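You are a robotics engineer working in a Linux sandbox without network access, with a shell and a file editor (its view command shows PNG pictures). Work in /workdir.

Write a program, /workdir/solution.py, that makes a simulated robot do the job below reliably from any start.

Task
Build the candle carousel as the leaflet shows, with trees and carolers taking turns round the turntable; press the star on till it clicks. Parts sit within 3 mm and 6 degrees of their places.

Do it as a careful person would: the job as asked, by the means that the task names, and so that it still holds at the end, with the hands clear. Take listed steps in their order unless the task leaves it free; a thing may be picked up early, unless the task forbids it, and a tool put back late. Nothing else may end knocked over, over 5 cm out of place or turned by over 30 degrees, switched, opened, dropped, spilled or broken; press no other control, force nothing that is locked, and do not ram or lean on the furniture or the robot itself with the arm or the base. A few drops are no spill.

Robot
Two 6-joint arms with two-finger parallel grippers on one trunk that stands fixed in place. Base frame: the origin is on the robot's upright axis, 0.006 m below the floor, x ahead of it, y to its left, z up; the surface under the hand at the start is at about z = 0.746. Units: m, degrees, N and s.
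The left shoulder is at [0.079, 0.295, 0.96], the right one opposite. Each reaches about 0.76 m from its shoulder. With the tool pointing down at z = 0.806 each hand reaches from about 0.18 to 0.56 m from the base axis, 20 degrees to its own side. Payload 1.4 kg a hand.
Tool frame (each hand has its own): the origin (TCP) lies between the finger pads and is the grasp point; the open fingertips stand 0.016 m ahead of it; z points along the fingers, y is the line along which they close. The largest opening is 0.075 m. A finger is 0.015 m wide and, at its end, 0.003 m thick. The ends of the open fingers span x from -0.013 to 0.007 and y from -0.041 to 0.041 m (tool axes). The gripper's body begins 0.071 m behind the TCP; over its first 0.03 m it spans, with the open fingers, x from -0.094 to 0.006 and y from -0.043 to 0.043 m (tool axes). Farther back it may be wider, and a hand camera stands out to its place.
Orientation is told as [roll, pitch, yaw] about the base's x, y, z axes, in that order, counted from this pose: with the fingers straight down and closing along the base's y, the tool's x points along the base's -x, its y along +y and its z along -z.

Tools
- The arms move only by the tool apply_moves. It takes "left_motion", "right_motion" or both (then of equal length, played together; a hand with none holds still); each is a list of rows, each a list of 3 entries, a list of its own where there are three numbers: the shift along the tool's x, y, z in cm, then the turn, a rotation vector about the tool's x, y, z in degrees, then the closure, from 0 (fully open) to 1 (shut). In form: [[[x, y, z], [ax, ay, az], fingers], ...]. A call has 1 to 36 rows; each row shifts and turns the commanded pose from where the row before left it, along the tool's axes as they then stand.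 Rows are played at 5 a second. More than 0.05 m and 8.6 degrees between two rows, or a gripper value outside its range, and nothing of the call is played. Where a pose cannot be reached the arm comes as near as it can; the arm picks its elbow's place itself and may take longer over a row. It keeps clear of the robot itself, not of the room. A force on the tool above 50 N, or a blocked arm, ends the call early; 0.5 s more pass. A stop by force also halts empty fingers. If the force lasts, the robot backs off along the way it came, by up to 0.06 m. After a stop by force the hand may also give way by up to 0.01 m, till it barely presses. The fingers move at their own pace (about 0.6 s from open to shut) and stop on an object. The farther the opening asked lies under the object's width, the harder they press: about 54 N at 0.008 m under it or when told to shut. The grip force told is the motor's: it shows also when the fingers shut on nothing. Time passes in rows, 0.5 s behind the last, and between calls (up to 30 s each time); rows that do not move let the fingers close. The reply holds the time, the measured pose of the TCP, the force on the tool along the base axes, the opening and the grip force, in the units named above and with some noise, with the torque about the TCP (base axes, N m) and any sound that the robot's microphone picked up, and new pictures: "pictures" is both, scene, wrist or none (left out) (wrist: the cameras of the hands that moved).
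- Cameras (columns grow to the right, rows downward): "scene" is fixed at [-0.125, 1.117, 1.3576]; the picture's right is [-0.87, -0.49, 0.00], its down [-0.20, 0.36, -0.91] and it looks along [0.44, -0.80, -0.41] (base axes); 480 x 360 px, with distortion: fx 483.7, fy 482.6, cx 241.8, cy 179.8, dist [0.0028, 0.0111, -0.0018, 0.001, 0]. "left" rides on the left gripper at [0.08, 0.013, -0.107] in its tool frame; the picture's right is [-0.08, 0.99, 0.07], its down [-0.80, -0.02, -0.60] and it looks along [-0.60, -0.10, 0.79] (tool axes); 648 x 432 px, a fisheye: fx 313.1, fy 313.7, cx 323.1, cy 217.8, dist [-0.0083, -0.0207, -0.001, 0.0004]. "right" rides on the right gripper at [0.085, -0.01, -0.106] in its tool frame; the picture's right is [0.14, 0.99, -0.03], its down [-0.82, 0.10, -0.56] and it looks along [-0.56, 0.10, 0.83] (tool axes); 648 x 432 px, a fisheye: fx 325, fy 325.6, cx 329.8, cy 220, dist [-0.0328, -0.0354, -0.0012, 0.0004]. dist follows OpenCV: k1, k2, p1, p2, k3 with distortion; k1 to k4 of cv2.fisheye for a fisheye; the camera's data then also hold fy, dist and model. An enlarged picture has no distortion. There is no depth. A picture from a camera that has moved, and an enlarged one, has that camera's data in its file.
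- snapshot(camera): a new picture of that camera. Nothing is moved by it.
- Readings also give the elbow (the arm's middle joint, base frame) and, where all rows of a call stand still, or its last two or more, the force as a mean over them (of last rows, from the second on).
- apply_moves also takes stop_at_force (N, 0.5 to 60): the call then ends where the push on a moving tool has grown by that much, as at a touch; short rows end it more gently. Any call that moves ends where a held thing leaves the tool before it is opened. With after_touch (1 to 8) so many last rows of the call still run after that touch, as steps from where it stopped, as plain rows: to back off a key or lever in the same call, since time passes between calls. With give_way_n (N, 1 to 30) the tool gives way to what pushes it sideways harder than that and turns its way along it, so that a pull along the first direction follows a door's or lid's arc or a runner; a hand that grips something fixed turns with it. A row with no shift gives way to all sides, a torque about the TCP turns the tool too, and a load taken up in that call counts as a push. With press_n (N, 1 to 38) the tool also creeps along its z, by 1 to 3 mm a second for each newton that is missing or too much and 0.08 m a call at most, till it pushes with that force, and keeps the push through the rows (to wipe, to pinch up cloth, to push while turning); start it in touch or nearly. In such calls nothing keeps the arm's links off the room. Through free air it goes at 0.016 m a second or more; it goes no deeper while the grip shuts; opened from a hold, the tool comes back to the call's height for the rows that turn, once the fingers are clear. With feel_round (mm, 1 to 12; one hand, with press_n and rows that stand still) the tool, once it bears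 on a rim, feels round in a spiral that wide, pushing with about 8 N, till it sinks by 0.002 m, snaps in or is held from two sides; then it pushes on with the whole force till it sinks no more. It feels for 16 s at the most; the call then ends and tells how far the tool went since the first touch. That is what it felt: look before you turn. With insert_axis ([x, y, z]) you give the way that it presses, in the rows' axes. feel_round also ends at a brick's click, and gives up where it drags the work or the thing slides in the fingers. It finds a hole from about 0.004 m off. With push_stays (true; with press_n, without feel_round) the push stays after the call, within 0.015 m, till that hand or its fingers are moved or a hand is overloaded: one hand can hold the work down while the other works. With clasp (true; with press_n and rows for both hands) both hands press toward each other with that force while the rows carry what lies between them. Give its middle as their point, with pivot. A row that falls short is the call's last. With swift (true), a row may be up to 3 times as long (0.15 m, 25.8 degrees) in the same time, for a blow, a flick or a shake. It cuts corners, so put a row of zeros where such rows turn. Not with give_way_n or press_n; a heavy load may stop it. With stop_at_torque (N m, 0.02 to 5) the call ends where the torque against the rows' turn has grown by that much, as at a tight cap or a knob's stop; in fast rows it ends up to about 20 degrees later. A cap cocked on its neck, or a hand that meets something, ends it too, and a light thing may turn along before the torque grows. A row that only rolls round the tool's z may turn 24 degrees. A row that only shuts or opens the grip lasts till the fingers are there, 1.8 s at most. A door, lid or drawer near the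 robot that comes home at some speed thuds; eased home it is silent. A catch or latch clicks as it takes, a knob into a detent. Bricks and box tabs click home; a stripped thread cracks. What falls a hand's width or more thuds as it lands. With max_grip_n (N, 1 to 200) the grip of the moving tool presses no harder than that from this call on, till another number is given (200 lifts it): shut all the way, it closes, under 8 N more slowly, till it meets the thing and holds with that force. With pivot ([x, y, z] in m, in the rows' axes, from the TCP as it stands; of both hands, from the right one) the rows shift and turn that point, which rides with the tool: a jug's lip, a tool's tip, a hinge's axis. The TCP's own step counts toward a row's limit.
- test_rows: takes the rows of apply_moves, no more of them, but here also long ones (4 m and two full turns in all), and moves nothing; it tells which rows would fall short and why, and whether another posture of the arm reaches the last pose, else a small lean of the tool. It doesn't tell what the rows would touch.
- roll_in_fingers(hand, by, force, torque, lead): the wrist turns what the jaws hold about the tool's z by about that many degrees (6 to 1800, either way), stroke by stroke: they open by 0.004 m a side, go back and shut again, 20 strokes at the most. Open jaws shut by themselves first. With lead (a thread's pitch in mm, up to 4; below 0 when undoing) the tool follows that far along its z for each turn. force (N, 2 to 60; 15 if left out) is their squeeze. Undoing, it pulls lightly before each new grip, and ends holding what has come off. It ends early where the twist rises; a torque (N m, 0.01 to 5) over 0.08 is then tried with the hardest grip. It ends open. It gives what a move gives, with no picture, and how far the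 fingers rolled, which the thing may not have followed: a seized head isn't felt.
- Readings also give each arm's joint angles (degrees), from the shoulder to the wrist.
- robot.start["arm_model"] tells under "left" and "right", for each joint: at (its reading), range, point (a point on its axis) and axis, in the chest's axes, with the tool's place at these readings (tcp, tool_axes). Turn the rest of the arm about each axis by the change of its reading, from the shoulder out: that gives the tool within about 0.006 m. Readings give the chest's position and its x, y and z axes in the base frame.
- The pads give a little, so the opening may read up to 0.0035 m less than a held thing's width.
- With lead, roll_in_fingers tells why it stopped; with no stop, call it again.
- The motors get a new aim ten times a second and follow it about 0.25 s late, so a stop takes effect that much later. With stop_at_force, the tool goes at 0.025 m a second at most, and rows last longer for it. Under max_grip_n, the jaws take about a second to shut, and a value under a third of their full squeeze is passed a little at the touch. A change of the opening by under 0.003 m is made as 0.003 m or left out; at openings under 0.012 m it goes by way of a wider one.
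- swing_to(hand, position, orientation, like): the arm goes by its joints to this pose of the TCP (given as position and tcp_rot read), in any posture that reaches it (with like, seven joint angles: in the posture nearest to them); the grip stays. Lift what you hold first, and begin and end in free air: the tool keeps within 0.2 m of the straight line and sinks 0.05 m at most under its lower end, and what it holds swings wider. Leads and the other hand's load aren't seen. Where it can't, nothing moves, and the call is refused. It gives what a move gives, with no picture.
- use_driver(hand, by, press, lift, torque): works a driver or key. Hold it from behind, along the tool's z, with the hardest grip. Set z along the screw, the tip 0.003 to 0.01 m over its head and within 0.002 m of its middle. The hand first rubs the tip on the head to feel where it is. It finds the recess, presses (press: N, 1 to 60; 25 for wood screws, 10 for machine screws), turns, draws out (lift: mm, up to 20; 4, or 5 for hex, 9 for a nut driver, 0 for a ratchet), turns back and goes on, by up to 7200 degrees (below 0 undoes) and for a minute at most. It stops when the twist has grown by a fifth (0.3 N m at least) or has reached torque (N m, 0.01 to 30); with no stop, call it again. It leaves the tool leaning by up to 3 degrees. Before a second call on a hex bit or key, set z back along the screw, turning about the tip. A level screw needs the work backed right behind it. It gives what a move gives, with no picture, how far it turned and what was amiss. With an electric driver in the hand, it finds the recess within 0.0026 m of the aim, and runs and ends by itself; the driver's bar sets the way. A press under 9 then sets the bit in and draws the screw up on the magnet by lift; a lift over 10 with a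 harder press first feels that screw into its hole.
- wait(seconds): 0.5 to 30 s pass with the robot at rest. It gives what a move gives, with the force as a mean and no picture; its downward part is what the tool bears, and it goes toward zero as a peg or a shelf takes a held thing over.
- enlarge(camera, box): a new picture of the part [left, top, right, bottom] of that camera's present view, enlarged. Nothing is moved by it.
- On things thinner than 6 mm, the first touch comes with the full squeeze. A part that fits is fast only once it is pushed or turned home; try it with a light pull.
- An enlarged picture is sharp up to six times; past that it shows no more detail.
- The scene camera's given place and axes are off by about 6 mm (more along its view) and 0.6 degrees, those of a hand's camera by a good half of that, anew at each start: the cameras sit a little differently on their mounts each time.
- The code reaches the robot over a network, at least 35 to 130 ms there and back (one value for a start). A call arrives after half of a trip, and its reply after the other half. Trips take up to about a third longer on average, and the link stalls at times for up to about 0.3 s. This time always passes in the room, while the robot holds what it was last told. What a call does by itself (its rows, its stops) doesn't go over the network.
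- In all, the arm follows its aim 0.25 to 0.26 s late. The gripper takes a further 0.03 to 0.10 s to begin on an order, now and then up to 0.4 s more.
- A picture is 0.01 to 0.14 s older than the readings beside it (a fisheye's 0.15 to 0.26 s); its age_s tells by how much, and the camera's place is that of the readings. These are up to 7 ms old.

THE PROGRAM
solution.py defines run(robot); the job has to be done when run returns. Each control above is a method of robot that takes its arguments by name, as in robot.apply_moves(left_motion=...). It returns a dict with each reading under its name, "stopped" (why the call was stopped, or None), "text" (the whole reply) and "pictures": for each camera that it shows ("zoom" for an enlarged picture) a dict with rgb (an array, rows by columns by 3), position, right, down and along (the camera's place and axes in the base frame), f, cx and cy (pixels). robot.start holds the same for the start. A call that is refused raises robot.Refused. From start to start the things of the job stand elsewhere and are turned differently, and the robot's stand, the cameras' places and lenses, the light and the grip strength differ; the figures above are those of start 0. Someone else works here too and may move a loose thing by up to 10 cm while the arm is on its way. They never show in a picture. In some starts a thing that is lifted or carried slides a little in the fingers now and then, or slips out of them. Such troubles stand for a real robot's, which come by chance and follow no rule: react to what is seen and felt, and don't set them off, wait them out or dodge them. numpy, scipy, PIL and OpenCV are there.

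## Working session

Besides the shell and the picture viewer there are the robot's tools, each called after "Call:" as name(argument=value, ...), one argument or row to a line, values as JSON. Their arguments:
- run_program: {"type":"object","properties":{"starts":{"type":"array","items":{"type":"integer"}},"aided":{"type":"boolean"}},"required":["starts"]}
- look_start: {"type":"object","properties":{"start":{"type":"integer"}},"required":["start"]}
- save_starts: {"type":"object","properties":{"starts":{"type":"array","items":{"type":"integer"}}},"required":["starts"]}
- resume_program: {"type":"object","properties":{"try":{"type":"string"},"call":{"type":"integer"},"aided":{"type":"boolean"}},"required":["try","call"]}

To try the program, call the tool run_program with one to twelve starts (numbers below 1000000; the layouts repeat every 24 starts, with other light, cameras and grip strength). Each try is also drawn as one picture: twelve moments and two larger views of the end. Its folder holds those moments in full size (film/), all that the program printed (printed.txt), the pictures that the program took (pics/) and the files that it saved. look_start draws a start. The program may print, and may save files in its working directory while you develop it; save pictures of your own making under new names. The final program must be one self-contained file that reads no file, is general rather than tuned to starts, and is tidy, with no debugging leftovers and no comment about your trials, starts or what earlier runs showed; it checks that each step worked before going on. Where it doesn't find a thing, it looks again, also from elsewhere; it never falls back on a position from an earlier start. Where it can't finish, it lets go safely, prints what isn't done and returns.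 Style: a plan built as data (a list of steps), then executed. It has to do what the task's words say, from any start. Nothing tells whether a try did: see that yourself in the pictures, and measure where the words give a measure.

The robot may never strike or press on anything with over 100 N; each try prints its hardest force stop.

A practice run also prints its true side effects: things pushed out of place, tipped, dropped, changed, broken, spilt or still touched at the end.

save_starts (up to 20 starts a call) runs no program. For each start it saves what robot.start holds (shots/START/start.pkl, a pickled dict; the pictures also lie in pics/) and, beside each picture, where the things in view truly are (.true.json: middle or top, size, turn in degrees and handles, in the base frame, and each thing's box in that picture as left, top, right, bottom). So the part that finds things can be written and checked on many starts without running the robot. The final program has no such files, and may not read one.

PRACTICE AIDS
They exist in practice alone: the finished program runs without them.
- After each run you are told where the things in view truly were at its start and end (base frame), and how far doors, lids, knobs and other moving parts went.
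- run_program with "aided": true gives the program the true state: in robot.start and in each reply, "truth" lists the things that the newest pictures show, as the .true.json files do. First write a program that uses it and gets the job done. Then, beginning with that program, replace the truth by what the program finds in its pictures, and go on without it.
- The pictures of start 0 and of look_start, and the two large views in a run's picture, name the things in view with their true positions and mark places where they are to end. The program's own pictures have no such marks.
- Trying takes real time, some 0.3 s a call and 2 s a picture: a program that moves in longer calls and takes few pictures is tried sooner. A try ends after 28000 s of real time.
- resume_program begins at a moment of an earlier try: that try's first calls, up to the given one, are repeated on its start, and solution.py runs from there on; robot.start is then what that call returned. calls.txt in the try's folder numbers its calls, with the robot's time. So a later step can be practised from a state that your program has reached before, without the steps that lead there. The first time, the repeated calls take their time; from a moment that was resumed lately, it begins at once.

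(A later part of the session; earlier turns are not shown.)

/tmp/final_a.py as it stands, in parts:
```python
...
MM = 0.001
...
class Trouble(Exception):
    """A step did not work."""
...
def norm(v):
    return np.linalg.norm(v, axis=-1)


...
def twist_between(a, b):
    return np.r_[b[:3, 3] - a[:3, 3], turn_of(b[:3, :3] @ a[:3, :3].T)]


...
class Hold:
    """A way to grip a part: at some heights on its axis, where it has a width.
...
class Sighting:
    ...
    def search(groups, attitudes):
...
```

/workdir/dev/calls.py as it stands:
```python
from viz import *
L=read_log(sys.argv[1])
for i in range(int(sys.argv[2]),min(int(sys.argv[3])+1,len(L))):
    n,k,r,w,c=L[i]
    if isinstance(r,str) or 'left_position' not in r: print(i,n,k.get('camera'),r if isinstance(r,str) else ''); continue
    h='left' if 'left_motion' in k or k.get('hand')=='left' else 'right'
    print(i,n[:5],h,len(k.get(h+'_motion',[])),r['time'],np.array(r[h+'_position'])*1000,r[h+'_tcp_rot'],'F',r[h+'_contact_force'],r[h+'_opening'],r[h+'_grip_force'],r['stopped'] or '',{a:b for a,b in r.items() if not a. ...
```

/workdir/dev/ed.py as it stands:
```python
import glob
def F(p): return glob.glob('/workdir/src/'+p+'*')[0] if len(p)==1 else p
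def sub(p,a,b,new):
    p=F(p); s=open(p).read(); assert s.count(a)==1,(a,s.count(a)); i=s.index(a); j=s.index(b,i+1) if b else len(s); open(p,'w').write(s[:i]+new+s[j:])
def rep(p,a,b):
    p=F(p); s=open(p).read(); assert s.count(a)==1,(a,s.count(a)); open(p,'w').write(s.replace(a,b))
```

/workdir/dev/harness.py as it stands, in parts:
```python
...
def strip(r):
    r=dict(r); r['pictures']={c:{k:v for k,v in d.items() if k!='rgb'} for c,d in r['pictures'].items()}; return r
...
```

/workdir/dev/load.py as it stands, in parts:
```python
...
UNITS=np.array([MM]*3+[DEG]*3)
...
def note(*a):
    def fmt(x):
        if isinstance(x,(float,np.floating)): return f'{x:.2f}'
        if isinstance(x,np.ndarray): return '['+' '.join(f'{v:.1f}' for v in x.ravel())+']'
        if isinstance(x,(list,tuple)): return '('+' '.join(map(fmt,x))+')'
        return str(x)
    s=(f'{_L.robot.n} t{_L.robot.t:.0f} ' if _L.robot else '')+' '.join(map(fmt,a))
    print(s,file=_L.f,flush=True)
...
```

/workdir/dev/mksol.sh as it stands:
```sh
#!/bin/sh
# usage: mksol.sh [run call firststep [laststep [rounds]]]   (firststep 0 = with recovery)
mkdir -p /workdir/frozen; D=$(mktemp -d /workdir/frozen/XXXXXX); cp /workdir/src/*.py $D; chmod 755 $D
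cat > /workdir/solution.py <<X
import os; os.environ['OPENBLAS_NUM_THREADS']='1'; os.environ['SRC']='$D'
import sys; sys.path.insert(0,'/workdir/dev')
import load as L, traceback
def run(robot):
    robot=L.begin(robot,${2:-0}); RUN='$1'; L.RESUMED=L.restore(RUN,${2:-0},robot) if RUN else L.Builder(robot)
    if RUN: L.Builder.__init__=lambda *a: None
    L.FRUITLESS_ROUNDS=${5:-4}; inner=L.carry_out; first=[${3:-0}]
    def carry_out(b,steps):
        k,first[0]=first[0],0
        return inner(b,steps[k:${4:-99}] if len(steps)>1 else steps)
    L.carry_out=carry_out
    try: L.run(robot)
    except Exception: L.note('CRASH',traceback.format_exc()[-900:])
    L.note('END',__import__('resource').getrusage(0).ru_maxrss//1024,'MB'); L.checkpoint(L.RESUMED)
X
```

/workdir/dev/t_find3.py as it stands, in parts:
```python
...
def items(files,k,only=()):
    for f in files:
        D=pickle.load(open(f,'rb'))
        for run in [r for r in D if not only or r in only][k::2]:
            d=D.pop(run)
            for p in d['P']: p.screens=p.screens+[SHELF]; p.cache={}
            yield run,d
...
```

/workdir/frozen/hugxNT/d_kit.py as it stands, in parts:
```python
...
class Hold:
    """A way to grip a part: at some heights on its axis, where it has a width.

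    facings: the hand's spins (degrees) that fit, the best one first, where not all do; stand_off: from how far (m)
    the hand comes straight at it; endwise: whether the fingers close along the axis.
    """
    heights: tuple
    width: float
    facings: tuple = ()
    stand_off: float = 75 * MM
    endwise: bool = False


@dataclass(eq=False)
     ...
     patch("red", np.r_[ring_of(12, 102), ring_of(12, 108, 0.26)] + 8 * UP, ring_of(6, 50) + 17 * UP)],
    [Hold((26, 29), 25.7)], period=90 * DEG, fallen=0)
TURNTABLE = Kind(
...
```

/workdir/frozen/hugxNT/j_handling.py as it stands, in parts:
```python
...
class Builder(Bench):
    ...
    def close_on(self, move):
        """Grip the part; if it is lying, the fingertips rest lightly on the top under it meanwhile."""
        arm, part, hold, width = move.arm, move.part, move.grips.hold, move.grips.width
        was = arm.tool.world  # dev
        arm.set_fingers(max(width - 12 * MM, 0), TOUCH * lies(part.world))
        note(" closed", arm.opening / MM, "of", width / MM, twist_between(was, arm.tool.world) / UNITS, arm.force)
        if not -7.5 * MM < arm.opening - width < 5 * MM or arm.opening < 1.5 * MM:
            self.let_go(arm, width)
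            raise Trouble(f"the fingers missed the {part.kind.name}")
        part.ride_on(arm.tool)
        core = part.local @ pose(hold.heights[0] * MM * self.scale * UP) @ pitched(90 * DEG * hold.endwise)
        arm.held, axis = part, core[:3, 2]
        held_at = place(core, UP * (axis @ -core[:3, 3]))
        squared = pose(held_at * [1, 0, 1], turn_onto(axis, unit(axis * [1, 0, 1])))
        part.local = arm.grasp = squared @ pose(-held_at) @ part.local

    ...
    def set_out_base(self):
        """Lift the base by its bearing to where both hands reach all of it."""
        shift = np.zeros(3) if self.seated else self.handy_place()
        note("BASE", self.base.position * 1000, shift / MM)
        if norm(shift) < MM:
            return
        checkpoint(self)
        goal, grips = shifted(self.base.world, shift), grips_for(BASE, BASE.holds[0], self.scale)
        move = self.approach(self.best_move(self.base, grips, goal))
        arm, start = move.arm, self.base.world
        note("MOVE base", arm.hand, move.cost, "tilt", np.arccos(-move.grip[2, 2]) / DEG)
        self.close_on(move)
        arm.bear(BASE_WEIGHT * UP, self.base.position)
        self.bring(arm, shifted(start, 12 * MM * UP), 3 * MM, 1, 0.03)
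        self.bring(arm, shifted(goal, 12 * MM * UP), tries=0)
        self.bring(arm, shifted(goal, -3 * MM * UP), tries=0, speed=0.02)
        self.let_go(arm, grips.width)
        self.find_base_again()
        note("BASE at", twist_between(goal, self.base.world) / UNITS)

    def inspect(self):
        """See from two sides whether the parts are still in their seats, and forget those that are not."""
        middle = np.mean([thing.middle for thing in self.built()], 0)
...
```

Call:
run_program(
  starts=[200,201,202,203,204,205],
)

```text
start 200: the program ran to its end; ended at 1163 s after 689 calls; force stops 0; side effects: none; picture: runs/039_start200/film.png
truly, at the start (base frame, m): carousel base middle [0.404, -0.007, 0.761], turned -83.0 degrees; carousel turntable middle [0.262, -0.399, 0.766], turned -73.0 degrees; green fir tree middle [0.242, 0.202, 0.778], turned -178.0 degrees; red caroler middle [0.31, 0.212, 0.776], turned -4.0 degrees; green fir tree middle [0.234, 0.381, 0.773], turned 35.0 degrees; red caroler middle [0.355, 0.36, 0.77], turned 173.0 degrees; carousel pillar middle [0.421, 0.322, 0.814], turned -148.0 degrees; carousel candle middle [0.363, 0.319, 0.785], turned -18.0 degrees; carousel pillar middle [0.424, 0.266, 0.814], turned -89.0 degrees; carousel candle middle [0.343, 0.265, 0.785], turned 158.0 degrees; carousel pillar middle [0.405, 0.212, 0.814], turned 158.0 degrees; carousel candle middle [0.369, 0.208, 0.785], turned -142.0 degrees; carousel pillar middle [0.429, 0.154, 0.814], turned -88.0 degrees; carousel candle middle [0.371, 0.152, 0.785], turned -87.0 degrees; carousel cross middle [0.314, -0.231, 0.763], turned 89.0 degrees; carousel spindle middle [0.256, 0.283, 0.827], turned -144.0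 degrees
truly, at the end (base frame, m): carousel base middle [0.387, -0.026, 0.761], turned -83.0 degrees; carousel turntable middle [0.387, -0.025, 0.785], turned 0.0 degrees; green fir tree middle [0.388, 0.006, 0.808], turned -81.0 degrees; red caroler middle [0.418, -0.025, 0.806], turned 70.0 degrees; green fir tree middle [0.387, -0.056, 0.808], turned -116.0 degrees; red caroler middle [0.356, -0.025, 0.806], turned -64.0 degrees; carousel pillar middle [0.335, 0.015, 0.825], turned 173.0 degrees; carousel candle middle [0.468, -0.016, 0.797], turned -71.0 degrees; carousel pillar middle [0.427, 0.027, 0.825], turned -143.0 degrees; carousel candle middle [0.377, 0.055, 0.797], turned 135.0 degrees; carousel pillar middle [0.347, -0.077, 0.825], turned 104.0 degrees; carousel candle middle [0.305, -0.036, 0.797], turned -166.0 degrees; carousel pillar middle [0.439, -0.066, 0.825], turned -142.0 degrees; carousel candle middle [0.397, -0.107, 0.797], turned -66.0 degrees; carousel cross middle [0.387, -0.026, 0.886], turned 97.0 degrees; carousel spindle middle [0.388, -0.026, 0.857], turned -153.0 degrees
Could not put the star on the fan: the fingers missed the star.
Could not put the star on the fan: the fingers missed the star.
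The carousel is built.

start 201: the program ran to its end; ended at 1023 s after 637 calls; force stops 0; side effects: none; picture: runs/039_start201/film.png
truly, at the start (base frame, m): carousel base middle [0.569, 0.021, 0.753], turned -85.0 degrees; carousel turntable middle [0.395, -0.383, 0.763], turned -50.0 degrees; green fir tree middle [0.466, 0.24, 0.77], turned -167.0 degrees; red caroler middle [0.374, 0.198, 0.767], turned -148.0 degrees; green fir tree middle [0.31, 0.205, 0.764], turned -54.0 degrees; red caroler middle [0.531, 0.383, 0.762], turned 81.0 degrees; carousel pillar middle [0.544, 0.344, 0.805], turned -162.0 degrees; carousel candle middle [0.507, 0.332, 0.777], turned 108.0 degrees; carousel pillar middle [0.55, 0.288, 0.805], turned -52.0 degrees; carousel candle middle [0.492, 0.282, 0.777], turned 36.0 degrees; carousel pillar middle [0.556, 0.232, 0.805], turned -10.0 degrees; carousel candle middle [0.498, 0.226, 0.777], turned -136.0 degrees; carousel pillar middle [0.562, 0.177, 0.805], turned -84.0 degrees; carousel candle middle [0.504, 0.17, 0.777], turned -84.0 degrees; carousel cross middle [0.431, -0.221, 0.755], turned 91.0 degrees; carousel spindle middle [0.396, 0.304, 0.819], turned 169.0 degrees
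truly, at the end (base frame, m): carousel base middle [0.493, -0.013, 0.753], turned -77.0 degrees; carousel turntable middle [0.494, -0.013, 0.776], turned 11.0 degrees; green fir tree middle [0.489, 0.017, 0.8], turned 145.0 degrees; red caroler middle [0.525, -0.007, 0.797], turned -154.0 degrees; green fir tree middle [0.5, -0.043, 0.8], turned -30.0 degrees; red caroler middle [0.464, -0.019, 0.797], turned 121.0 degrees; carousel pillar middle [0.459, -0.069, 0.817], turned 165.0 degrees; carousel candle middle [0.506, 0.333, 0.777], turned 108.0 degrees; carousel pillar middle [0.438, 0.022, 0.817], turned -101.0 degrees; carousel candle middle [0.475, 0.067, 0.788], turned -13.0 degrees; carousel pillar middle [0.529, 0.043, 0.817], turned -61.0 degrees; carousel candle middle [0.413, -0.032, 0.788], turned -141.0 degrees; carousel pillar middle [0.55, -0.048, 0.817], turned -116.0 degrees; carousel candle middle [0.512, -0.093, 0.788], turned -61.0 degrees; carousel cross middle [0.494, -0.013, 0.878], turned 103.0 degrees; carousel spindle middle [0.494, -0.013, 0.849], turned 14.0 degrees
Could not stand the candles in the cups: no hand can take the candle to its place.
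Could not stand the candles in the cups: no hand can take the candle to its place.
Could not stand the candles in the cups: no hand can take the candle to its place.
Could not stand the candles in the cups: no hand can take the candle to its place.
Could not stand the candles in the cups: no hand can take the candle to its place.
Could not stand the candles in the cups: no hand can take the candle to its place.
Could not stand the candles in the cups: no hand can take the candle to its place.
Not done: stand the candles in the cups; put the fan on the spindle; put the star on the fan; press the star on till it clicks.

start 202: the program ran to its end; ended at 842 s after 593 calls; force stops 0; side effects: none; picture: runs/039_start202/film.png
truly, at the start (base frame, m): carousel base middle [0.587, 0.092, 0.756], turned -75.0 degrees; carousel turntable middle [0.45, -0.251, 0.761], turned 8.0 degrees; green fir tree middle [0.402, 0.373, 0.773], turned -153.0 degrees; red caroler middle [0.377, 0.277, 0.771], turned 27.0 degrees; green fir tree middle [0.318, 0.223, 0.767], turned 17.0 degrees; red caroler middle [0.475, 0.442, 0.765], turned -20.0 degrees; carousel pillar middle [0.531, 0.403, 0.808], turned 1.0 degrees; carousel candle middle [0.475, 0.392, 0.78], turned 49.0 degrees; carousel pillar middle [0.542, 0.348, 0.808], turned -85.0 degrees; carousel candle middle [0.486, 0.337, 0.78], turned 124.0 degrees; carousel pillar middle [0.53, 0.299, 0.808], turned -126.0 degrees; carousel candle middle [0.496, 0.283, 0.78], turned -154.0 degrees; carousel pillar middle [0.563, 0.239, 0.808], turned -79.0 degrees; carousel candle middle [0.506, 0.229, 0.78], turned -79.0 degrees; carousel cross middle [0.511, -0.127, 0.758], turned -88.0 degrees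; carousel spindle middle [0.35, 0.345, 0.821], turned 22.0 degrees
truly, at the end (base frame, m): carousel base middle [0.423, 0.061, 0.756], turned -75.0 degrees; carousel turntable middle [0.423, 0.06, 0.779], turned 15.0 degrees; green fir tree middle [0.415, 0.09, 0.803], turned -138.0 degrees; red caroler middle [0.452, 0.068, 0.8], turned 43.0 degrees; green fir tree middle [0.431, 0.031, 0.803], turned -13.0 degrees; red caroler middle [0.393, 0.052, 0.8], turned 118.0 degrees; carousel pillar middle [0.39, 0.005, 0.819], turned -44.0 degrees; carousel candle middle [0.444, -0.018, 0.791], turned 19.0 degrees; carousel pillar middle [0.367, 0.094, 0.819], turned -114.0 degrees; carousel candle middle [0.501, 0.081, 0.791], turned 78.0 degrees; carousel pillar middle [0.456, 0.117, 0.819], turned -155.0 degrees; carousel candle middle [0.345, 0.04, 0.791], turned 176.0 degrees; carousel pillar middle [0.479, 0.028, 0.819], turned -109.0 degrees; carousel candle middle [0.403, 0.139, 0.791], turned -109.0 degrees; carousel cross middle [0.424, 0.061, 0.88], turned -75.0 degrees; carousel spindle middle [0.423, 0.061, 0.851], turned -23.0 degrees
The carousel is built.

start 203: the program ran to its end; ended at 895 s after 571 calls; force stops 0; side effects: none; picture: runs/039_start203/film.png
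truly, at the start (base frame, m): carousel base middle [0.469, -0.099, 0.757], turned -101.0 degrees; carousel turntable middle [0.253, -0.447, 0.768], turned 64.0 degrees; green fir tree middle [0.528, 0.28, 0.769], turned -135.0 degrees; red caroler middle [0.393, 0.202, 0.772], turned 44.0 degrees; green fir tree middle [0.329, 0.212, 0.769], turned 108.0 degrees; red caroler middle [0.367, 0.306, 0.766], turned 66.0 degrees; carousel pillar middle [0.544, 0.23, 0.81], turned -143.0 degrees; carousel candle middle [0.486, 0.238, 0.781], turned 108.0 degrees; carousel pillar middle [0.535, 0.174, 0.81], turned -103.0 degrees; carousel candle middle [0.477, 0.182, 0.781], turned 87.0 degrees; carousel pillar middle [0.506, 0.118, 0.81], turned 73.0 degrees; carousel candle middle [0.469, 0.126, 0.781], turned -113.0 degrees; carousel pillar middle [0.519, 0.062, 0.81], turned -99.0 degrees; carousel candle middle [0.461, 0.07, 0.781], turned -99.0 degrees; carousel cross middle [0.271, -0.26, 0.759], turned 1.0 degrees; carousel spindle middle [0.37, 0.227, 0.824], turned 63.0 degrees
truly, at the end (base frame, m): carousel base middle [0.351, -0.068, 0.757], turned -102.0 degrees; carousel turntable middle [0.352, -0.068, 0.781], turned 165.0 degrees; green fir tree middle [0.36, -0.038, 0.805], turned -166.0 degrees; red caroler middle [0.322, -0.06, 0.802], turned 19.0 degrees; green fir tree middle [0.343, -0.098, 0.805], turned 109.0 degrees; red caroler middle [0.382, -0.076, 0.802], turned -24.0 degrees; carousel pillar middle [0.297, -0.104, 0.822], turned 177.0 degrees; carousel candle middle [0.27, -0.052, 0.793], turned 52.0 degrees; carousel pillar middle [0.315, -0.012, 0.822], turned -159.0 degrees; carousel candle middle [0.368, 0.013, 0.793], turned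 31.0 degrees; carousel pillar middle [0.388, -0.123, 0.822], turned 18.0 degrees; carousel candle middle [0.335, -0.149, 0.793], turned -61.0 degrees; carousel pillar middle [0.407, -0.031, 0.822], turned -110.0 degrees; carousel candle middle [0.433, -0.084, 0.793], turned 11.0 degrees; carousel cross middle [0.352, -0.068, 0.883], turned -12.0 degrees; carousel spindle middle [0.352, -0.068, 0.854], turned 20.0 degrees
The carousel is built.

start 204: the program ran to its end; ended at 799 s after 528 calls; force stops 0; side effects: none; picture: runs/039_start204/film.png
truly, at the start (base frame, m): carousel base middle [0.435, 0.133, 0.756], turned -87.0 degrees; carousel turntable middle [0.311, -0.26, 0.767], turned -82.0 degrees; green fir tree middle [0.292, 0.358, 0.773], turned 11.0 degrees; red caroler middle [0.335, 0.393, 0.771], turned 144.0 degrees; green fir tree middle [0.251, 0.323, 0.767], turned 153.0 degrees; red caroler middle [0.268, 0.433, 0.771], turned 8.0 degrees; carousel pillar middle [0.433, 0.44, 0.808], turned 80.0 degrees; carousel candle middle [0.396, 0.443, 0.78], turned -5.0 degrees; carousel pillar middle [0.456, 0.39, 0.808], turned -169.0 degrees; carousel candle middle [0.399, 0.388, 0.78], turned 141.0 degrees; carousel pillar middle [0.459, 0.335, 0.808], turned 179.0 degrees; carousel candle middle [0.375, 0.323, 0.78], turned -40.0 degrees; carousel pillar middle [0.462, 0.279, 0.808], turned -87.0 degrees; carousel candle middle [0.404, 0.276, 0.78], turned -87.0 degrees; carousel cross middle [0.318, -0.113, 0.758], turned 96.0 degrees; carousel spindle middle [0.268, 0.398, 0.822], turned -169.0 degrees
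truly, at the end (base frame, m): carousel base middle [0.435, 0.133, 0.756], turned -87.0 degrees; carousel turntable middle [0.435, 0.133, 0.779], turned 0.0 degrees; green fir tree middle [0.405, 0.134, 0.803], turned -62.0 degrees; red caroler middle [0.435, 0.103, 0.801], turned -15.0 degrees; green fir tree middle [0.466, 0.133, 0.803], turned -158.0 degrees; red caroler middle [0.435, 0.164, 0.801], turned -77.0 degrees; carousel pillar middle [0.387, 0.177, 0.82], turned 38.0 degrees; carousel candle middle [0.516, 0.137, 0.791], turned 28.0 degrees; carousel pillar middle [0.392, 0.085, 0.82], turned -167.0 degrees; carousel candle middle [0.439, 0.052, 0.791], turned 99.0 degrees; carousel pillar middle [0.479, 0.182, 0.82], turned 153.0 degrees; carousel candle middle [0.353, 0.129, 0.791], turned -66.0 degrees; carousel pillar middle [0.484, 0.089, 0.82], turned -129.0 degrees; carousel candle middle [0.431, 0.214, 0.791], turned -160.0 degrees; carousel cross middle [0.436, 0.133, 0.88], turned -177.0 degrees; carousel spindle middle [0.436, 0.133, 0.851], turned 164.0 degrees
The carousel is built.

start 205: the program ran to its end; ended at 896 s after 572 calls; force stops 0; side effects: none; picture: runs/039_start205/film.png
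truly, at the start (base frame, m): carousel base middle [0.506, -0.023, 0.755], turned -105.0 degrees; carousel turntable middle [0.284, -0.344, 0.766], turned -136.0 degrees; green fir tree middle [0.434, 0.364, 0.766], turned 90.0 degrees; red caroler middle [0.478, 0.341, 0.764], turned -10.0 degrees; green fir tree middle [0.505, 0.377, 0.766], turned -83.0 degrees; red caroler middle [0.405, 0.241, 0.769], turned -11.0 degrees; carousel pillar middle [0.595, 0.283, 0.806], turned 161.0 degrees; carousel candle middle [0.539, 0.292, 0.778], turned -17.0 degrees; carousel pillar middle [0.586, 0.23, 0.806], turned 143.0 degrees; carousel candle middle [0.507, 0.226, 0.778], turned -165.0 degrees; carousel pillar middle [0.577, 0.176, 0.806], turned -37.0 degrees; carousel candle middle [0.522, 0.185, 0.778], turned -32.0 degrees; carousel pillar middle [0.568, 0.122, 0.806], turned -99.0 degrees; carousel candle middle [0.513, 0.131, 0.778], turned -99.0 degrees; carousel cross middle [0.346, -0.214, 0.757], turned -101.0 degrees; carousel spindle middle [0.422, 0.265, 0.819], turned 28.0 degrees
truly, at the end (base frame, m): carousel base middle [0.384, -0.023, 0.755], turned -105.0 degrees; carousel turntable middle [0.384, -0.024, 0.778], turned -15.0 degrees; green fir tree middle [0.392, 0.005, 0.801], turned -32.0 degrees; red caroler middle [0.413, -0.032, 0.798], turned 34.0 degrees; green fir tree middle [0.376, -0.053, 0.801], turned 157.0 degrees; red caroler middle [0.355, -0.016, 0.798], turned -86.0 degrees; carousel pillar middle [0.415, -0.078, 0.817], turned 130.0 degrees; carousel candle middle [0.363, -0.1, 0.79], turned -77.0 degrees; carousel pillar middle [0.439, 0.008, 0.817], turned 141.0 degrees; carousel candle middle [0.405, 0.053, 0.79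], turned 149.0 degrees; carousel pillar middle [0.352, 0.031, 0.817], turned -83.0 degrees; carousel candle middle [0.307, -0.002, 0.79], turned -63.0 degrees; carousel pillar middle [0.329, -0.055, 0.817], turned -146.0 degrees; carousel candle middle [0.46, -0.044, 0.79], turned 4.0 degrees; carousel cross middle [0.384, -0.024, 0.876], turned -105.0 degrees; carousel spindle middle [0.384, -0.024, 0.848], turned -17.0 degrees
The carousel is built.
```

```bash
cd /workdir; ls runs/039_start201 ; sed -n 44,75p runs/039_start201/calls.txt | cut -c1-330; ls runs/039_start201/pics | sed -n 1,100p | tr '\n' ' '
```

```text
calls.txt
film
film.png
pics
printed.txt
solution.py
44 85.0 s apply_moves
45 85.0 s snapshot
46 114.9 s apply_moves
47 115.0 s snapshot
48 115.2 s enlarge
49 118.0 s apply_moves
50 118.0 s snapshot
51 118.3 s enlarge
52 122.5 s apply_moves
53 122.6 s snapshot
54 122.8 s enlarge
55 124.6 s apply_moves
56 126.4 s apply_moves
57 127.8 s apply_moves
58 128.7 s apply_moves
59 129.7 s apply_moves
60 131.1 s apply_moves
61 132.6 s apply_moves
62 136.0 s apply_moves
63 139.8 s apply_moves
64 141.6 s apply_moves
65 143.6 s apply_moves
66 147.7 s apply_moves
67 149.6 s apply_moves
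68 151.0 s apply_moves
69 151.0 s enlarge
70 151.2 s snapshot
71 152.2 s enlarge
72 155.8 s apply_moves
73 155.9 s snapshot
74 156.1 s enlarge
75 157.9 s apply_moves
000_left.json 000_left.png 000_right.json 000_right.png 000_scene.json 000_scene.png 006_zoom.json 006_zoom.png 007_zoom.json 007_zoom.png 009_right.json 009_right.png 010_zoom.json 010_zoom.png 014_zoom.json 014_zoom.png 017_zoom.json 017_zoom.png 020_zoom.json 020_zoom.png 022_zoom.json 022_zoom.png 025_left.json 025_left.png 026_zoom.json 026_zoom.png 028_zoom.json 028_zoom.png 031_zoom.json 031_zoom.png 033_zoom.json 033_zoom.png 036_zoom.json 036_zoom.png 038_left.json 038_left.png 041_left.json 041_left.png 044_left.json 044_left.png 046_left.json 046_left.png 049_left.json 049_left.png 051_right.json 051_right.png 054_right.json 054_right.png 057_right.json 057_right.png 060_left.json 060_left.png 061_zoom.json 061_zoom.png 063_left.json 063_left.png 064_zoom.json 064_zoom.png 067_left.json 067_left.png 068_zoom.json 068_zoom.png 086_zoom.json 086_zoom.png 087_left.json 087_left.png 088_zoom.json 088_zoom.png 091_right.json 091_right.png 092_zoom.json 092_zoom.png 101_zoom.json 101_zoom.png 103_zoom.json 103_zoom.png 104_zoom.json 104_zoom.png 108_zoom.json 108_zoom.png 109_zoom.json 109_zoom.png 111_zoom.json 111_zoom.png 112_zoom.json 112_zoom.png 115_zoom.json 115_zoom.png 116_zoom.json 116_zoom.png 120_right.json 120_right.png 121_zoom.json 121_zoom.png 131_zoom.json 131_zoom.png 134_zoom.json 134_zoom.png 135_zoom.json 135_zoom.png 
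```

View /workdir/runs/039_start201/film.png

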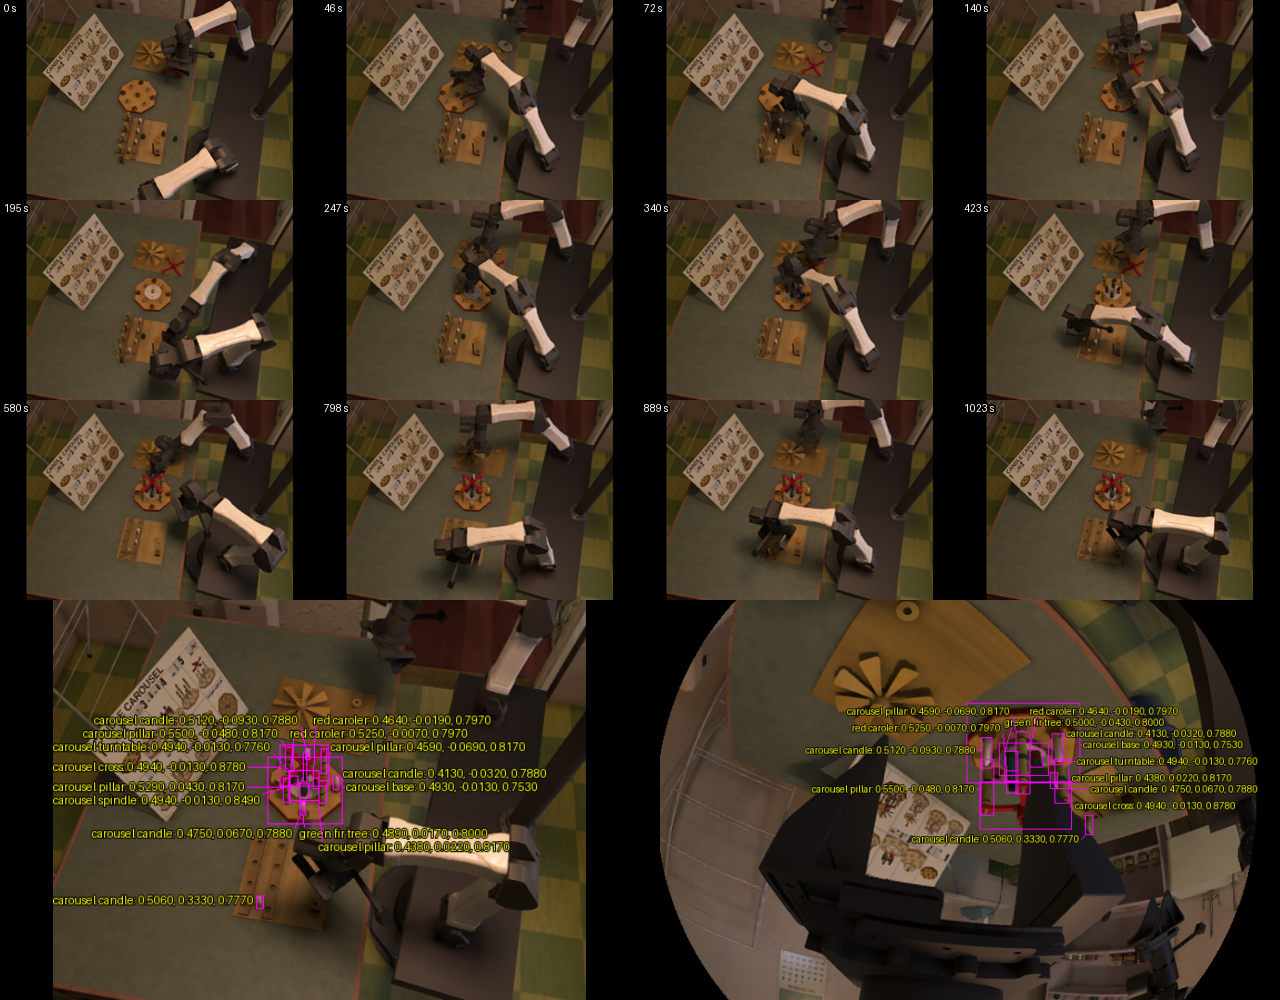

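```bash
cd /workdir && python - <<'E'
import cv2,numpy as np,glob,re
ims=[cv2.imread(f'runs/039_start201/pics/{n}.png') for n in ('067_left','068_zoom','086_zoom','087_left')]
ims=[cv2.resize(i,(int(i.shape[1]*400/i.shape[0]),400)) for i in ims]+[cv2.resize(cv2.imread(glob.glob('runs/039_start201/film/03_*')[0]),(533,400))]
cv2.imwrite('/tmp/m.png',np.hstack([ims[0],ims[3],ims[4]]))
for f in sorted(glob.glob('runs/0[123]*_start*/notes.txt')):
    seated=0; last=None
    for l in open(f):
        if 'SEATED' in l: seated+=1
        m=re.search(r'BASE \[(.*?)\]',l) or re.search(r'base again 0\.[6-9]\d \[(.*?)\]',l)
        if m:
            p=np.array(m[1].split(),float)
            if last is not None and seated and np.linalg.norm(p-last)>12: print(f,l.strip()[:70],last,seated)
            last=p
        m=re.search(r'BASE at \[(.*?)\]',l)
        if m and np.linalg.norm(np.array(m[1].split(),float)[:2])>12: print(f,l.strip())
E
grep -h "TROUBLE" runs/0[23]*_start*/notes.txt | sed 's/^[0-9]* t[0-9]* TROUBLE //' | cut -c1-90 | sort | uniq -c | sort -rn | head -40
```

```text
runs/019_start0/notes.txt 500 t713 BASE [384.3 -22.4 743.9] [0.0 0.0 0.0] [486.1  -7.3 743.9] 16
runs/019_start1/notes.txt 66 t200 BASE at [-67.5 -25.4 0.0 0.0 0.0 7.5]
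runs/019_start1/notes.txt 547 t818 BASE [371.9 66.5 737.4] [0.0 0.0 0.0] [459.2  76.4 737.4] 16
runs/020_start3/notes.txt 341 t518 BASE [390.4 -30.7 740.2] [0.0 0.0 0.0] [420.4 -11.5 740.2] 9
runs/020_start4/notes.txt 163 t278 BASE [408.5 -66.3 727.9] [0.0 0.0 0.0] [573.6 -98.6 727.9] 3
runs/020_start5/notes.txt 535 t758 BASE [392.1 27.4 730.8] [0.0 0.0 0.0] [468.3  15.9 730.8] 18
runs/022_start2/notes.txt 64 t139 BASE at [40.5 -2.6 0.0 0.0 0.0 -4.3]
runs/022_start2/notes.txt 337 t502 BASE [424.4 15.0 742.5] [0.0 0.0 0.0] [487.1  19.9 742.5] 10
runs/022_start27/notes.txt 333 t476 BASE [387.2 -26.4 739.2] [0.0 0.0 0.0] [420.8 -11.7 739.2] 9
runs/022_start28/notes.txt 445 t612 BASE [403.2 -75.7 727.7] [0.0 0.0 0.0] [ 575.2 -102.   727.7] 12
runs/022_start30/notes.txt 509 t725 BASE [420.7 70.8 731.0] [0.0 0.0 0.0] [502.   81.9 731. ] 16
runs/022_start42/notes.txt 467 t689 BASE [385.8 -39.1 737.9] [0.0 0.0 0.0] [544.  -74.3 737.9] 13
runs/026_start55/notes.txt 581 t833 BASE [393.3 27.9 739.9] [0.0 0.0 0.0] [493.7  14.5 739.9] 16
runs/026_start56/notes.txt 547 t882 BASE [398.2 -29.6 737.3] [0.0 0.0 0.0] [411.  -12.7 737.3] 16
runs/026_start57/notes.txt 169 t246 BASE [408.9 -46.4 730.2] [0.0 0.0 0.0] [575.9   4.1 730.2] 3
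runs/026_start58/notes.txt 500 t674 BASE [420.9 65.3 735.5] [0.0 0.0 0.0] [586.   96.4 735.5] 16
runs/028_start64/notes.txt 544 t774 BASE [403.0 -39.0 743.3] [0.0 0.0 0.0] [559.4   4.  743.3] 16
runs/028_start67/notes.txt 225 t353 BASE [418.0 61.3 735.0] [0.0 0.0 0.0] [525.3  56.1 735. ] 4
runs/029_start72/notes.txt 534 t832 BASE [386.1 -32.9 739.4] [0.0 0.0 0.0] [488.6  -7.7 739.4] 16
runs/032_start76/notes.txt 72 t158 BASE at [-11.2 -6.4 0.0 0.0 0.0 0.2]
runs/032_start78/notes.txt 178 t310 BASE [423.0 69.7 733.0] [0.0 0.0 0.0] [501.8  82.7 733. ] 3
     11 put the star on the fan : the fingers missed the star
      8 put carolers and trees on the pegs in turns : the caroler has been moved 
      7 put the star on the fan : no hand can take the star to its place 
      7 find the parts : there is no place to look from 
      6 stand the candles in the cups : no hand can take the candle to its place 
      6 free the hands : there is no place to leave the spindle 
      6 find the parts : the star was not found
      5 put the star on the fan : no hand can take the star to its place
      5 put carolers and trees on the pegs in turns : there is no room to grip the tree
      5 press the star on till it clicks : the star did not click
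      5 lay the cross on the pillars : the fingers missed the cross
      4 stand the candles in the cups : the candle is not where it was 
      4 put the star on the fan : there is no room to grip the star 
      4 free the hands : there is no place to leave the spindle
      4 find the parts : the pillar was not found
      3 put the star on the fan : the star was not found 
      3 put the star on the fan : the hand did not get to the star
      3 put the star on the fan : the fingers missed the star 
      3 put carolers and trees on the pegs in turns : there is no room for the left arm 
      3 put carolers and trees on the pegs in turns : the caroler is not where it was 
      2 stand the candles in the cups : the candle does not sit right
      2 stand the candles in the cups : the candle does not sit in its place 
      2 set out the base : the base is not where it was 
      2 put the star on the fan : the left arm was stopped in row 5 (left hand): the held thing le
      2 put the star on the fan : the hand did not get to the star 
      2 put the fan on the spindle : the fan does not sit right
      2 put carolers and trees on the pegs in turns : there is no room for the left arm
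      2 find the parts : the star was not found 
      2 find the parts : the candle was not found 
      1 take the hands clear : there is no place to leave the spindle 
      1 take the hands clear : there is no place to leave the spindle
      1 stand the candles in the cups : the candle is not where it was
      1 stand the candles in the cups : the candle does not sit right 
      1 stand the candles in the cups : the candle did not go in 
      1 set the turntable in the bearing : the fingers missed the turntable 
      1 set the turntable in the bearing : the base is not where it was 
      1 set out the base : the hand did not get to the base 
      1 set out the base : the fingers missed the base 
      1 put the star on the fan : there is no room to grip the star
      1 put the star on the fan : there is no room for the left arm 
```

View /tmp/m.png

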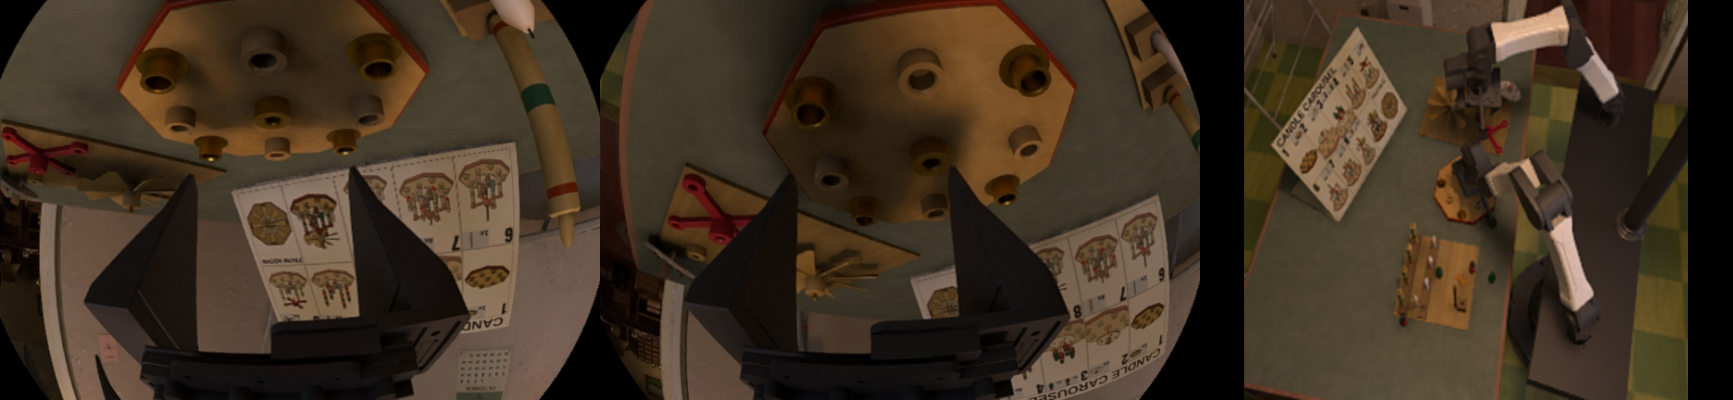

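```bash
cd /workdir/dev; python calls.py 019_start1 54 66 | cut -c1-130; python calls.py 022_start2 52 64 | cut -c1-130;  python calls.py 038_start146 56 70 | cut -c1-130; grep -h "MOVE base" ../runs/03[2-8]*/notes.txt | cut -d' ' -f5- | tr '\n' ';'; grep -h "BASE at" ../runs/03[2-8]*/notes.txt | cut -d' ' -f5- | tr '\n' ';'
```

```text
54 apply left 5 181.7 [457.8  72.2 793.9] [-0.5, -18.7, -33.7] F [-0.2, 0.7, -0.9] 0.0469 0.1  
55 apply left 4 183.0 [460.7  70.8 780.6] [-0.6, -18.6, -33.7] F [-0.4, 1.1, 0.4] 0.0469 0.1  
56 apply left 3 185.2 [458.4  68.9 780.7] [-1.3, -18.4, -33.6] F [0.3, 0.0, 0.1] 0.0188 54.0  
57 apply left 5 186.8 [462.1  72.6 793.5] [0.1, -18.7, -34.2] F [-0.7, 0.7, -3.7] 0.0185 53.8  
58 apply left 6 188.6 [445.3  86.9 797.3] [-0.2, -20.2, -33.6] F [0.8, -0.3, -2.6] 0.0185 54.1  
59 apply left 8 190.8 [444.1  86.5 784.9] [0.0, -19.9, -34.2] F [0.5, 1.1, -1.6] 0.0182 54.0  
60 apply left 3 192.1 [443.5  88.6 782.3] [0.0, -19.4, -34.1] F [-0.2, 0.9, 0.2] 0.0353 0.0  
61 apply left 7 194.1 [424.6 101.8 850.9] [0.1, -19.3, -34.1] F [1.0, -1.0, 0.2] 0.0353 0.0  
62 apply right 8 196.3 [ 344.8 -295.9 1013.9] [-1.1, -21.9, 35.3] F [0.0, 0.0, 0.2] 0.0746 0.1  
63 apply left 4 197.8 [411.6  85.5 844.6] [-0.4, -12.6, -29.0] F [-0.5, 0.7, 0.3] 0.0353 0.1  
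64 apply left 3 199.5 [411.9  85.9 844.2] [-0.4, -12.7, -28.8] F [0.7, -0.8, -0.2] 0.0749 0.0  
65 snapshot left 
66 enlarge left 
52 apply left 6 120.9 [470.8  23.9 795.3] [-2.6, -23.8, -41.0] F [-2.4, 2.2, 0.4] 0.0471 0.0  
53 apply left 4 122.3 [475.   18.8 782.8] [-3.0, -23.9, -40.9] F [-1.3, 0.9, 0.6] 0.0471 0.2  
54 apply left 3 123.7 [476.3  20.2 782.8] [-2.7, -24.0, -40.7] F [-0.9, -1.0, -0.4] 0.0229 56.0  
55 apply left 5 125.2 [476.9  19.5 794. ] [-2.7, -24.1, -40.6] F [-1.1, -0.6, -3.9] 0.0229 55.7  
56 apply left 13 127.8 [398.   17.2 794.7] [-3.0, -24.0, -40.7] F [-0.2, 0.0, -3.4] 0.0229 55.9  
57 apply left 10 130.4 [401.7  15.2 782.9] [-2.9, -24.8, -40.7] F [1.8, -0.3, -1.7] 0.0229 56.8  
58 apply left 3 132.0 [419.5  15.2 783.7] [-3.4, -23.7, -40.6] F [-2.0, -0.2, 0.5] 0.0351 0.0  
59 apply left 7 134.0 [403.2  36.6 850. ] [-3.0, -24.7, -40.6] F [-0.1, -0.8, -0.5] 0.0351 0.0  
60 apply right 8 136.2 [ 335.2 -299.9 1011.3] [-0.3, -19.8, 36.7] F [0.7, -0.2, 0.3] 0.0749 0.1  
61 apply left 3 137.4 [384.3  54.8 836.9] [-2.0, -20.5, -43.6] F [-0.7, -0.5, 0.0] 0.0351 0.1  
62 apply left 3 139.2 [387.1  53.4 836.5] [-1.8, -21.4, -43.7] F [0.0, -0.6, 0.7] 0.0749 0.1  
63 snapshot left 
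64 enlarge left 
56 snapshot left 
57 enlarge left 
58 apply left 5 138.5 [463.1  34.4 826.9] [-2.7, -24.2, -40.7] F [-0.9, -0.5, 0.4] 0.0467 0.1  {'head pan, tilt': [-3.7, 61.1]}
59 apply left 6 140.2 [472.6  24.1 794.3] [-2.9, -23.9, -40.7] F [-0.8, -0.2, 0.1] 0.0467 0.1  {'head pan, tilt': [-3.7, 61.1]}
60 apply left 4 141.6 [478.   21.1 781.7] [-2.5, -23.8, -41.0] F [-0.1, 0.9, 0.5] 0.0467 0.1  {'head pan, tilt': [-3.7, 61.1]}
61 apply left 3 142.9 [478.1  21.2 781.9] [-2.7, -23.9, -40.8] F [0.4, 1.1, 0.0] 0.023 55.7  {'head pan, tilt': [-3.7, 61.1]}
62 apply left 5 144.5 [480.7  19.2 795.6] [-2.5, -24.9, -40.9] F [-0.3, 0.4, -3.2] 0.023 56.1  {'head pan, tilt': [-3.7, 61.1]}
63 apply left 2 145.4 [479.9  19.2 796. ] [-2.5, -24.6, -40.9] F [-0.7, 0.4, -2.4] 0.023 56.2  {'head pan, tilt': [-3.7, 61.1]}
64 apply left 14 148.8 [367.    8.9 795.3] [-2.5, -24.2, -41.1] F [-0.9, 1.0, -2.8] 0.023 55.9  {'head pan, tilt': [-3.7, 61.1]}
65 apply left 7 150.8 [369.2   9.3 783.1] [-2.9, -24.5, -40.8] F [-0.3, -0.4, -1.2] 0.023 55.4  {'head pan, tilt': [-3.7, 61.1]}
66 apply left 3 152.3 [366.6  11.3 781.4] [-2.8, -23.7, -40.9] F [0.6, -0.5, -0.5] 0.035 0.0  {'head pan, tilt': [-3.7, 61.1]}
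67 apply left 7 154.3 [343.5  32.4 848.6] [-2.8, -24.0, -41.0] F [0.6, -0.1, 0.2] 0.035 0.1  {'head pan, tilt': [-3.7, 61.1]}
68 apply right 5 155.8 [ 331.6 -299.2 1011.4] [0.8, -19.3, 36.3] F [-0.5, 0.1, 0.2] 0.075 0.1  {'head pan, tilt': [-3.7, 61.1]}
69 apply left 3 157.1 [353.2   9.4 823.3] [-2.2, -19.9, -44.1] F [-0.5, 0.8, 0.0] 0.035 0.1  {'head pan, tilt': [-3.7, 61.1]}
70 apply left 3 158.5 [354.5   9.4 823.6] [-2.2, -19.9, -43.9] F [0.4, 0.4, 0.6] 0.075 0.0  {'head pan, tilt': [-3.7, 61.1]}
right 1.20 tilt 24.00;left 1.11 tilt 24.00;left 1.11 tilt 24.00;right 1.10 tilt 16.00;left 1.12 tilt 24.00;right 1.10 tilt 24.00;left 1.27 tilt 40.00;left 1.21 tilt 32.00;left 1.19 tilt 32.00;right 1.10 tilt 16.00;right 1.13 tilt 24.00;right 1.10 tilt 16.00;right 1.11 tilt 24.00;right 1.20 tilt 32.00;left 1.23 tilt 32.00;right 1.10 tilt 16.00;right 1.12 tilt 24.00;left 1.10 tilt 16.00;left 1.12 tilt 24.00;left 1.10 tilt 24.00;right 1.15 tilt 24.00;left 1.13 tilt 24.00;right 1.21 tilt 32.00;left 1.12 tilt 24.00;left 1.11 tilt 24.00;[-11.2 -6.4 0.0 0.0 0.0 0.2];[-0.9 -5.3 0.0 0.0 0.0 -0.9];[0.8 -5.3 0.0 0.0 0.0 -0.0];[-0.9 -3.2 0.0 0.0 0.0 -0.0];[3.5 -4.2 0.0 0.0 0.0 -0.1];[-0.8 -2.6 0.0 0.0 0.0 -0.0];[0.6 -2.2 0.0 0.0 0.0 -0.6];[1.1 -6.0 0.0 0.0 0.0 -1.1];[-5.1 -2.8 0.0 0.0 0.0 -0.6];[3.0 1.0 0.0 0.0 0.0 -0.2];[0.2 -2.1 0.0 0.0 0.0 0.1];[0.1 -2.9 0.0 0.0 0.0 -0.9];[-1.9 1.1 0.0 0.0 0.0 0.1];[0.7 -2.9 0.0 0.0 0.0 3.4];[0.4 -1.1 0.0 0.0 0.0 -0.0];[-2.3 2.0 0.0 0.0 0.0 0.5];[-1.3 -2.5 0.0 0.0 0.0 -0.3];[-1.8 -1.9 0.0 0.0 0.0 -0.0];[3.1 -0.0 0.0 0.0 0.0 0.1];[2.7 -3.4 0.0 0.0 0.0 0.0];[4.1 3.9 0.0 0.0 0.0 -0.4];[-0.2 -1.3 0.0 0.0 0.0 -0.4];[-4.3 -0.8 0.0 0.0 0.0 -0.1];
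```

```bash
cd /workdir && python - <<'E'
import glob,re,numpy as np,collections
D=collections.defaultdict(list)
for f in sorted(glob.glob('runs/0[23]*_start*/notes.txt')):
    if int(f[5:8])<26: continue
    for l in open(f):
        m=re.search(r'  close (\w+)',l)
        if m: kind=m[1]
        m=re.search(r' closed ([\d.-]+) of ([\d.]+)',l)
        if m: D[kind].append(float(m[1])-float(m[2]))
for k,v in D.items(): v=np.sort(v); print(k,len(v),v[:7].round(1),np.median(v).round(1),v[-4:].round(1))
E
```

```text
Traceback (most recent call last):
  File "<stdin>", line 9, in <module>
NameError: name 'kind' is not defined
```

```bash
cd /workdir && python - <<'E'
import glob,re,numpy as np,collections
D=collections.defaultdict(list); kind=None
for f in sorted(glob.glob('runs/0[23]*_start*/notes.txt')):
    if int(f[5:8])<26: continue
    for l in open(f):
        m=re.search(r'(?:  close|MOVE|STAGE) ([a-z]+)',l)
        if m: kind=m[1]
        if 'MOVE' in l or 'STAGE' in l: mv=l.strip()
        m=re.search(r' closed ([\d.-]+) of ([\d.]+)',l)
        if m:
            d=float(m[1])-float(m[2]); D[kind].append(d)
            if not -7.5<d<5: print(f[5:17],mv[:70],'|',l.strip()[:30])
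for k,v in D.items(): v=np.sort(v); print(k,len(v),v[:7].round(1),np.median(v).round(1),v[-4:].round(1))
E
```

```text
028_start70/ 43 t86 MOVE base right 1.10 tilt 24.00 | 50 t112  closed 12.90 of 25.05
030_start95/ 501 t824 STAGE star left 12.85 for inf hold (21.60) | 508 t849  closed 27.50 of 39.9
033_start128 516 t791 STAGE star left 7.62 for 42.52 hold (9) | 527 t831  closed 8.90 of 21.43
035_start120 304 t469 MOVE cross [0.0 0.0 132.8] right 1.08 tilt 16.00 (16 19) | 311 t479  closed 16.90 of 29.3
035_start123 677 t1044 STAGE star left 6.81 for 10.81 hold (30) | 689 t1079  closed 16.90 of 28.
038_start147 78 t170 MOVE turntable [0.0 0.0 18.6] right 1.01 tilt 16.00 (31 35) | 86 t182  closed 6.10 of 18.42 
base 40 [-12.2  -1.4  -1.   -0.9  -0.9  -0.9  -0.9] -0.7 [-0.4 -0.4 -0.4 -0.4]
turntable 55 [-12.3  -2.2  -2.1  -2.   -1.9  -1.9  -1.8] -1.5 [-1.1 -1.1 -1.  -1. ]
caroler 113 [-2.1 -2.1 -2.  -2.  -2.  -1.9 -1.9] -1.6 [-1.1 -1.1 -1.1 -1. ]
tree 106 [-2.5 -2.1 -1.9 -1.9 -1.8 -1.8 -1.7] -1.4 [-0.9 -0.9 -0.9 -0.8]
pillar 210 [-1.6 -1.6 -1.6 -1.6 -1.6 -1.6 -1.6] -1.2 [-0.9 -0.9 -0.9 -0.8]
cross 58 [-12.4  -2.5  -2.5  -2.3  -2.3  -2.2  -2. ] -1.5 [-1.2 -1.1  4.1  4.2]
spindle 53 [-1.9 -1.4 -1.4 -1.4 -1.4 -1.3 -1.3] -1.0 [-0.8 -0.8 -0.8 -0.8]
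candle 207 [-1.8 -1.8 -1.8 -1.8 -1.8 -1.7 -1.7] -1.3 [-0.9 -0.9 -0.9 -0.8]
fan 50 [-1.7 -1.7 -1.6 -1.6 -1.6 -1.6 -1.6] -1.2 [-1.  -0.9 -0.9 -0.8]
star 109 [-12.5 -12.5 -11.7  -5.9  -5.4  -5.2  -5.1] -0.8 [1.1 1.4 1.6 2.5]
```

```bash
cd /workdir/dev && python - <<'E'
from ed import *
rep('d','''    the hand comes straight at it; endwise: whether the fingers close along the axis.
''','''    the hand comes straight at it; endwise: whether the fingers close along the axis; give: by how much (m) the
    opening may then read less than the width.
''')
rep('d','''    endwise: bool = False
''','''    endwise: bool = False
    give: float = 7.5 * MM
''')
rep('d','[Hold((26, 29), 25.7)]','[Hold((26, 29), 25.7, give=2.5 * MM)]')
rep('j','if not -7.5 * MM < arm.opening - width','if not -hold.give < arm.opening - width')
rep('j','''        note("BASE at", twist_between(goal, self.base.world) / UNITS)
''','''        note("BASE at", twist_between(goal, self.base.world) / UNITS)
        if norm(self.base.position - goal[:3, 3]) > 20 * MM:
            raise Trouble("the base did not get to its place")
''')
E
cd .. && sh dev/mksol.sh '' '' '' '' 6
```

```text
(no output)
```

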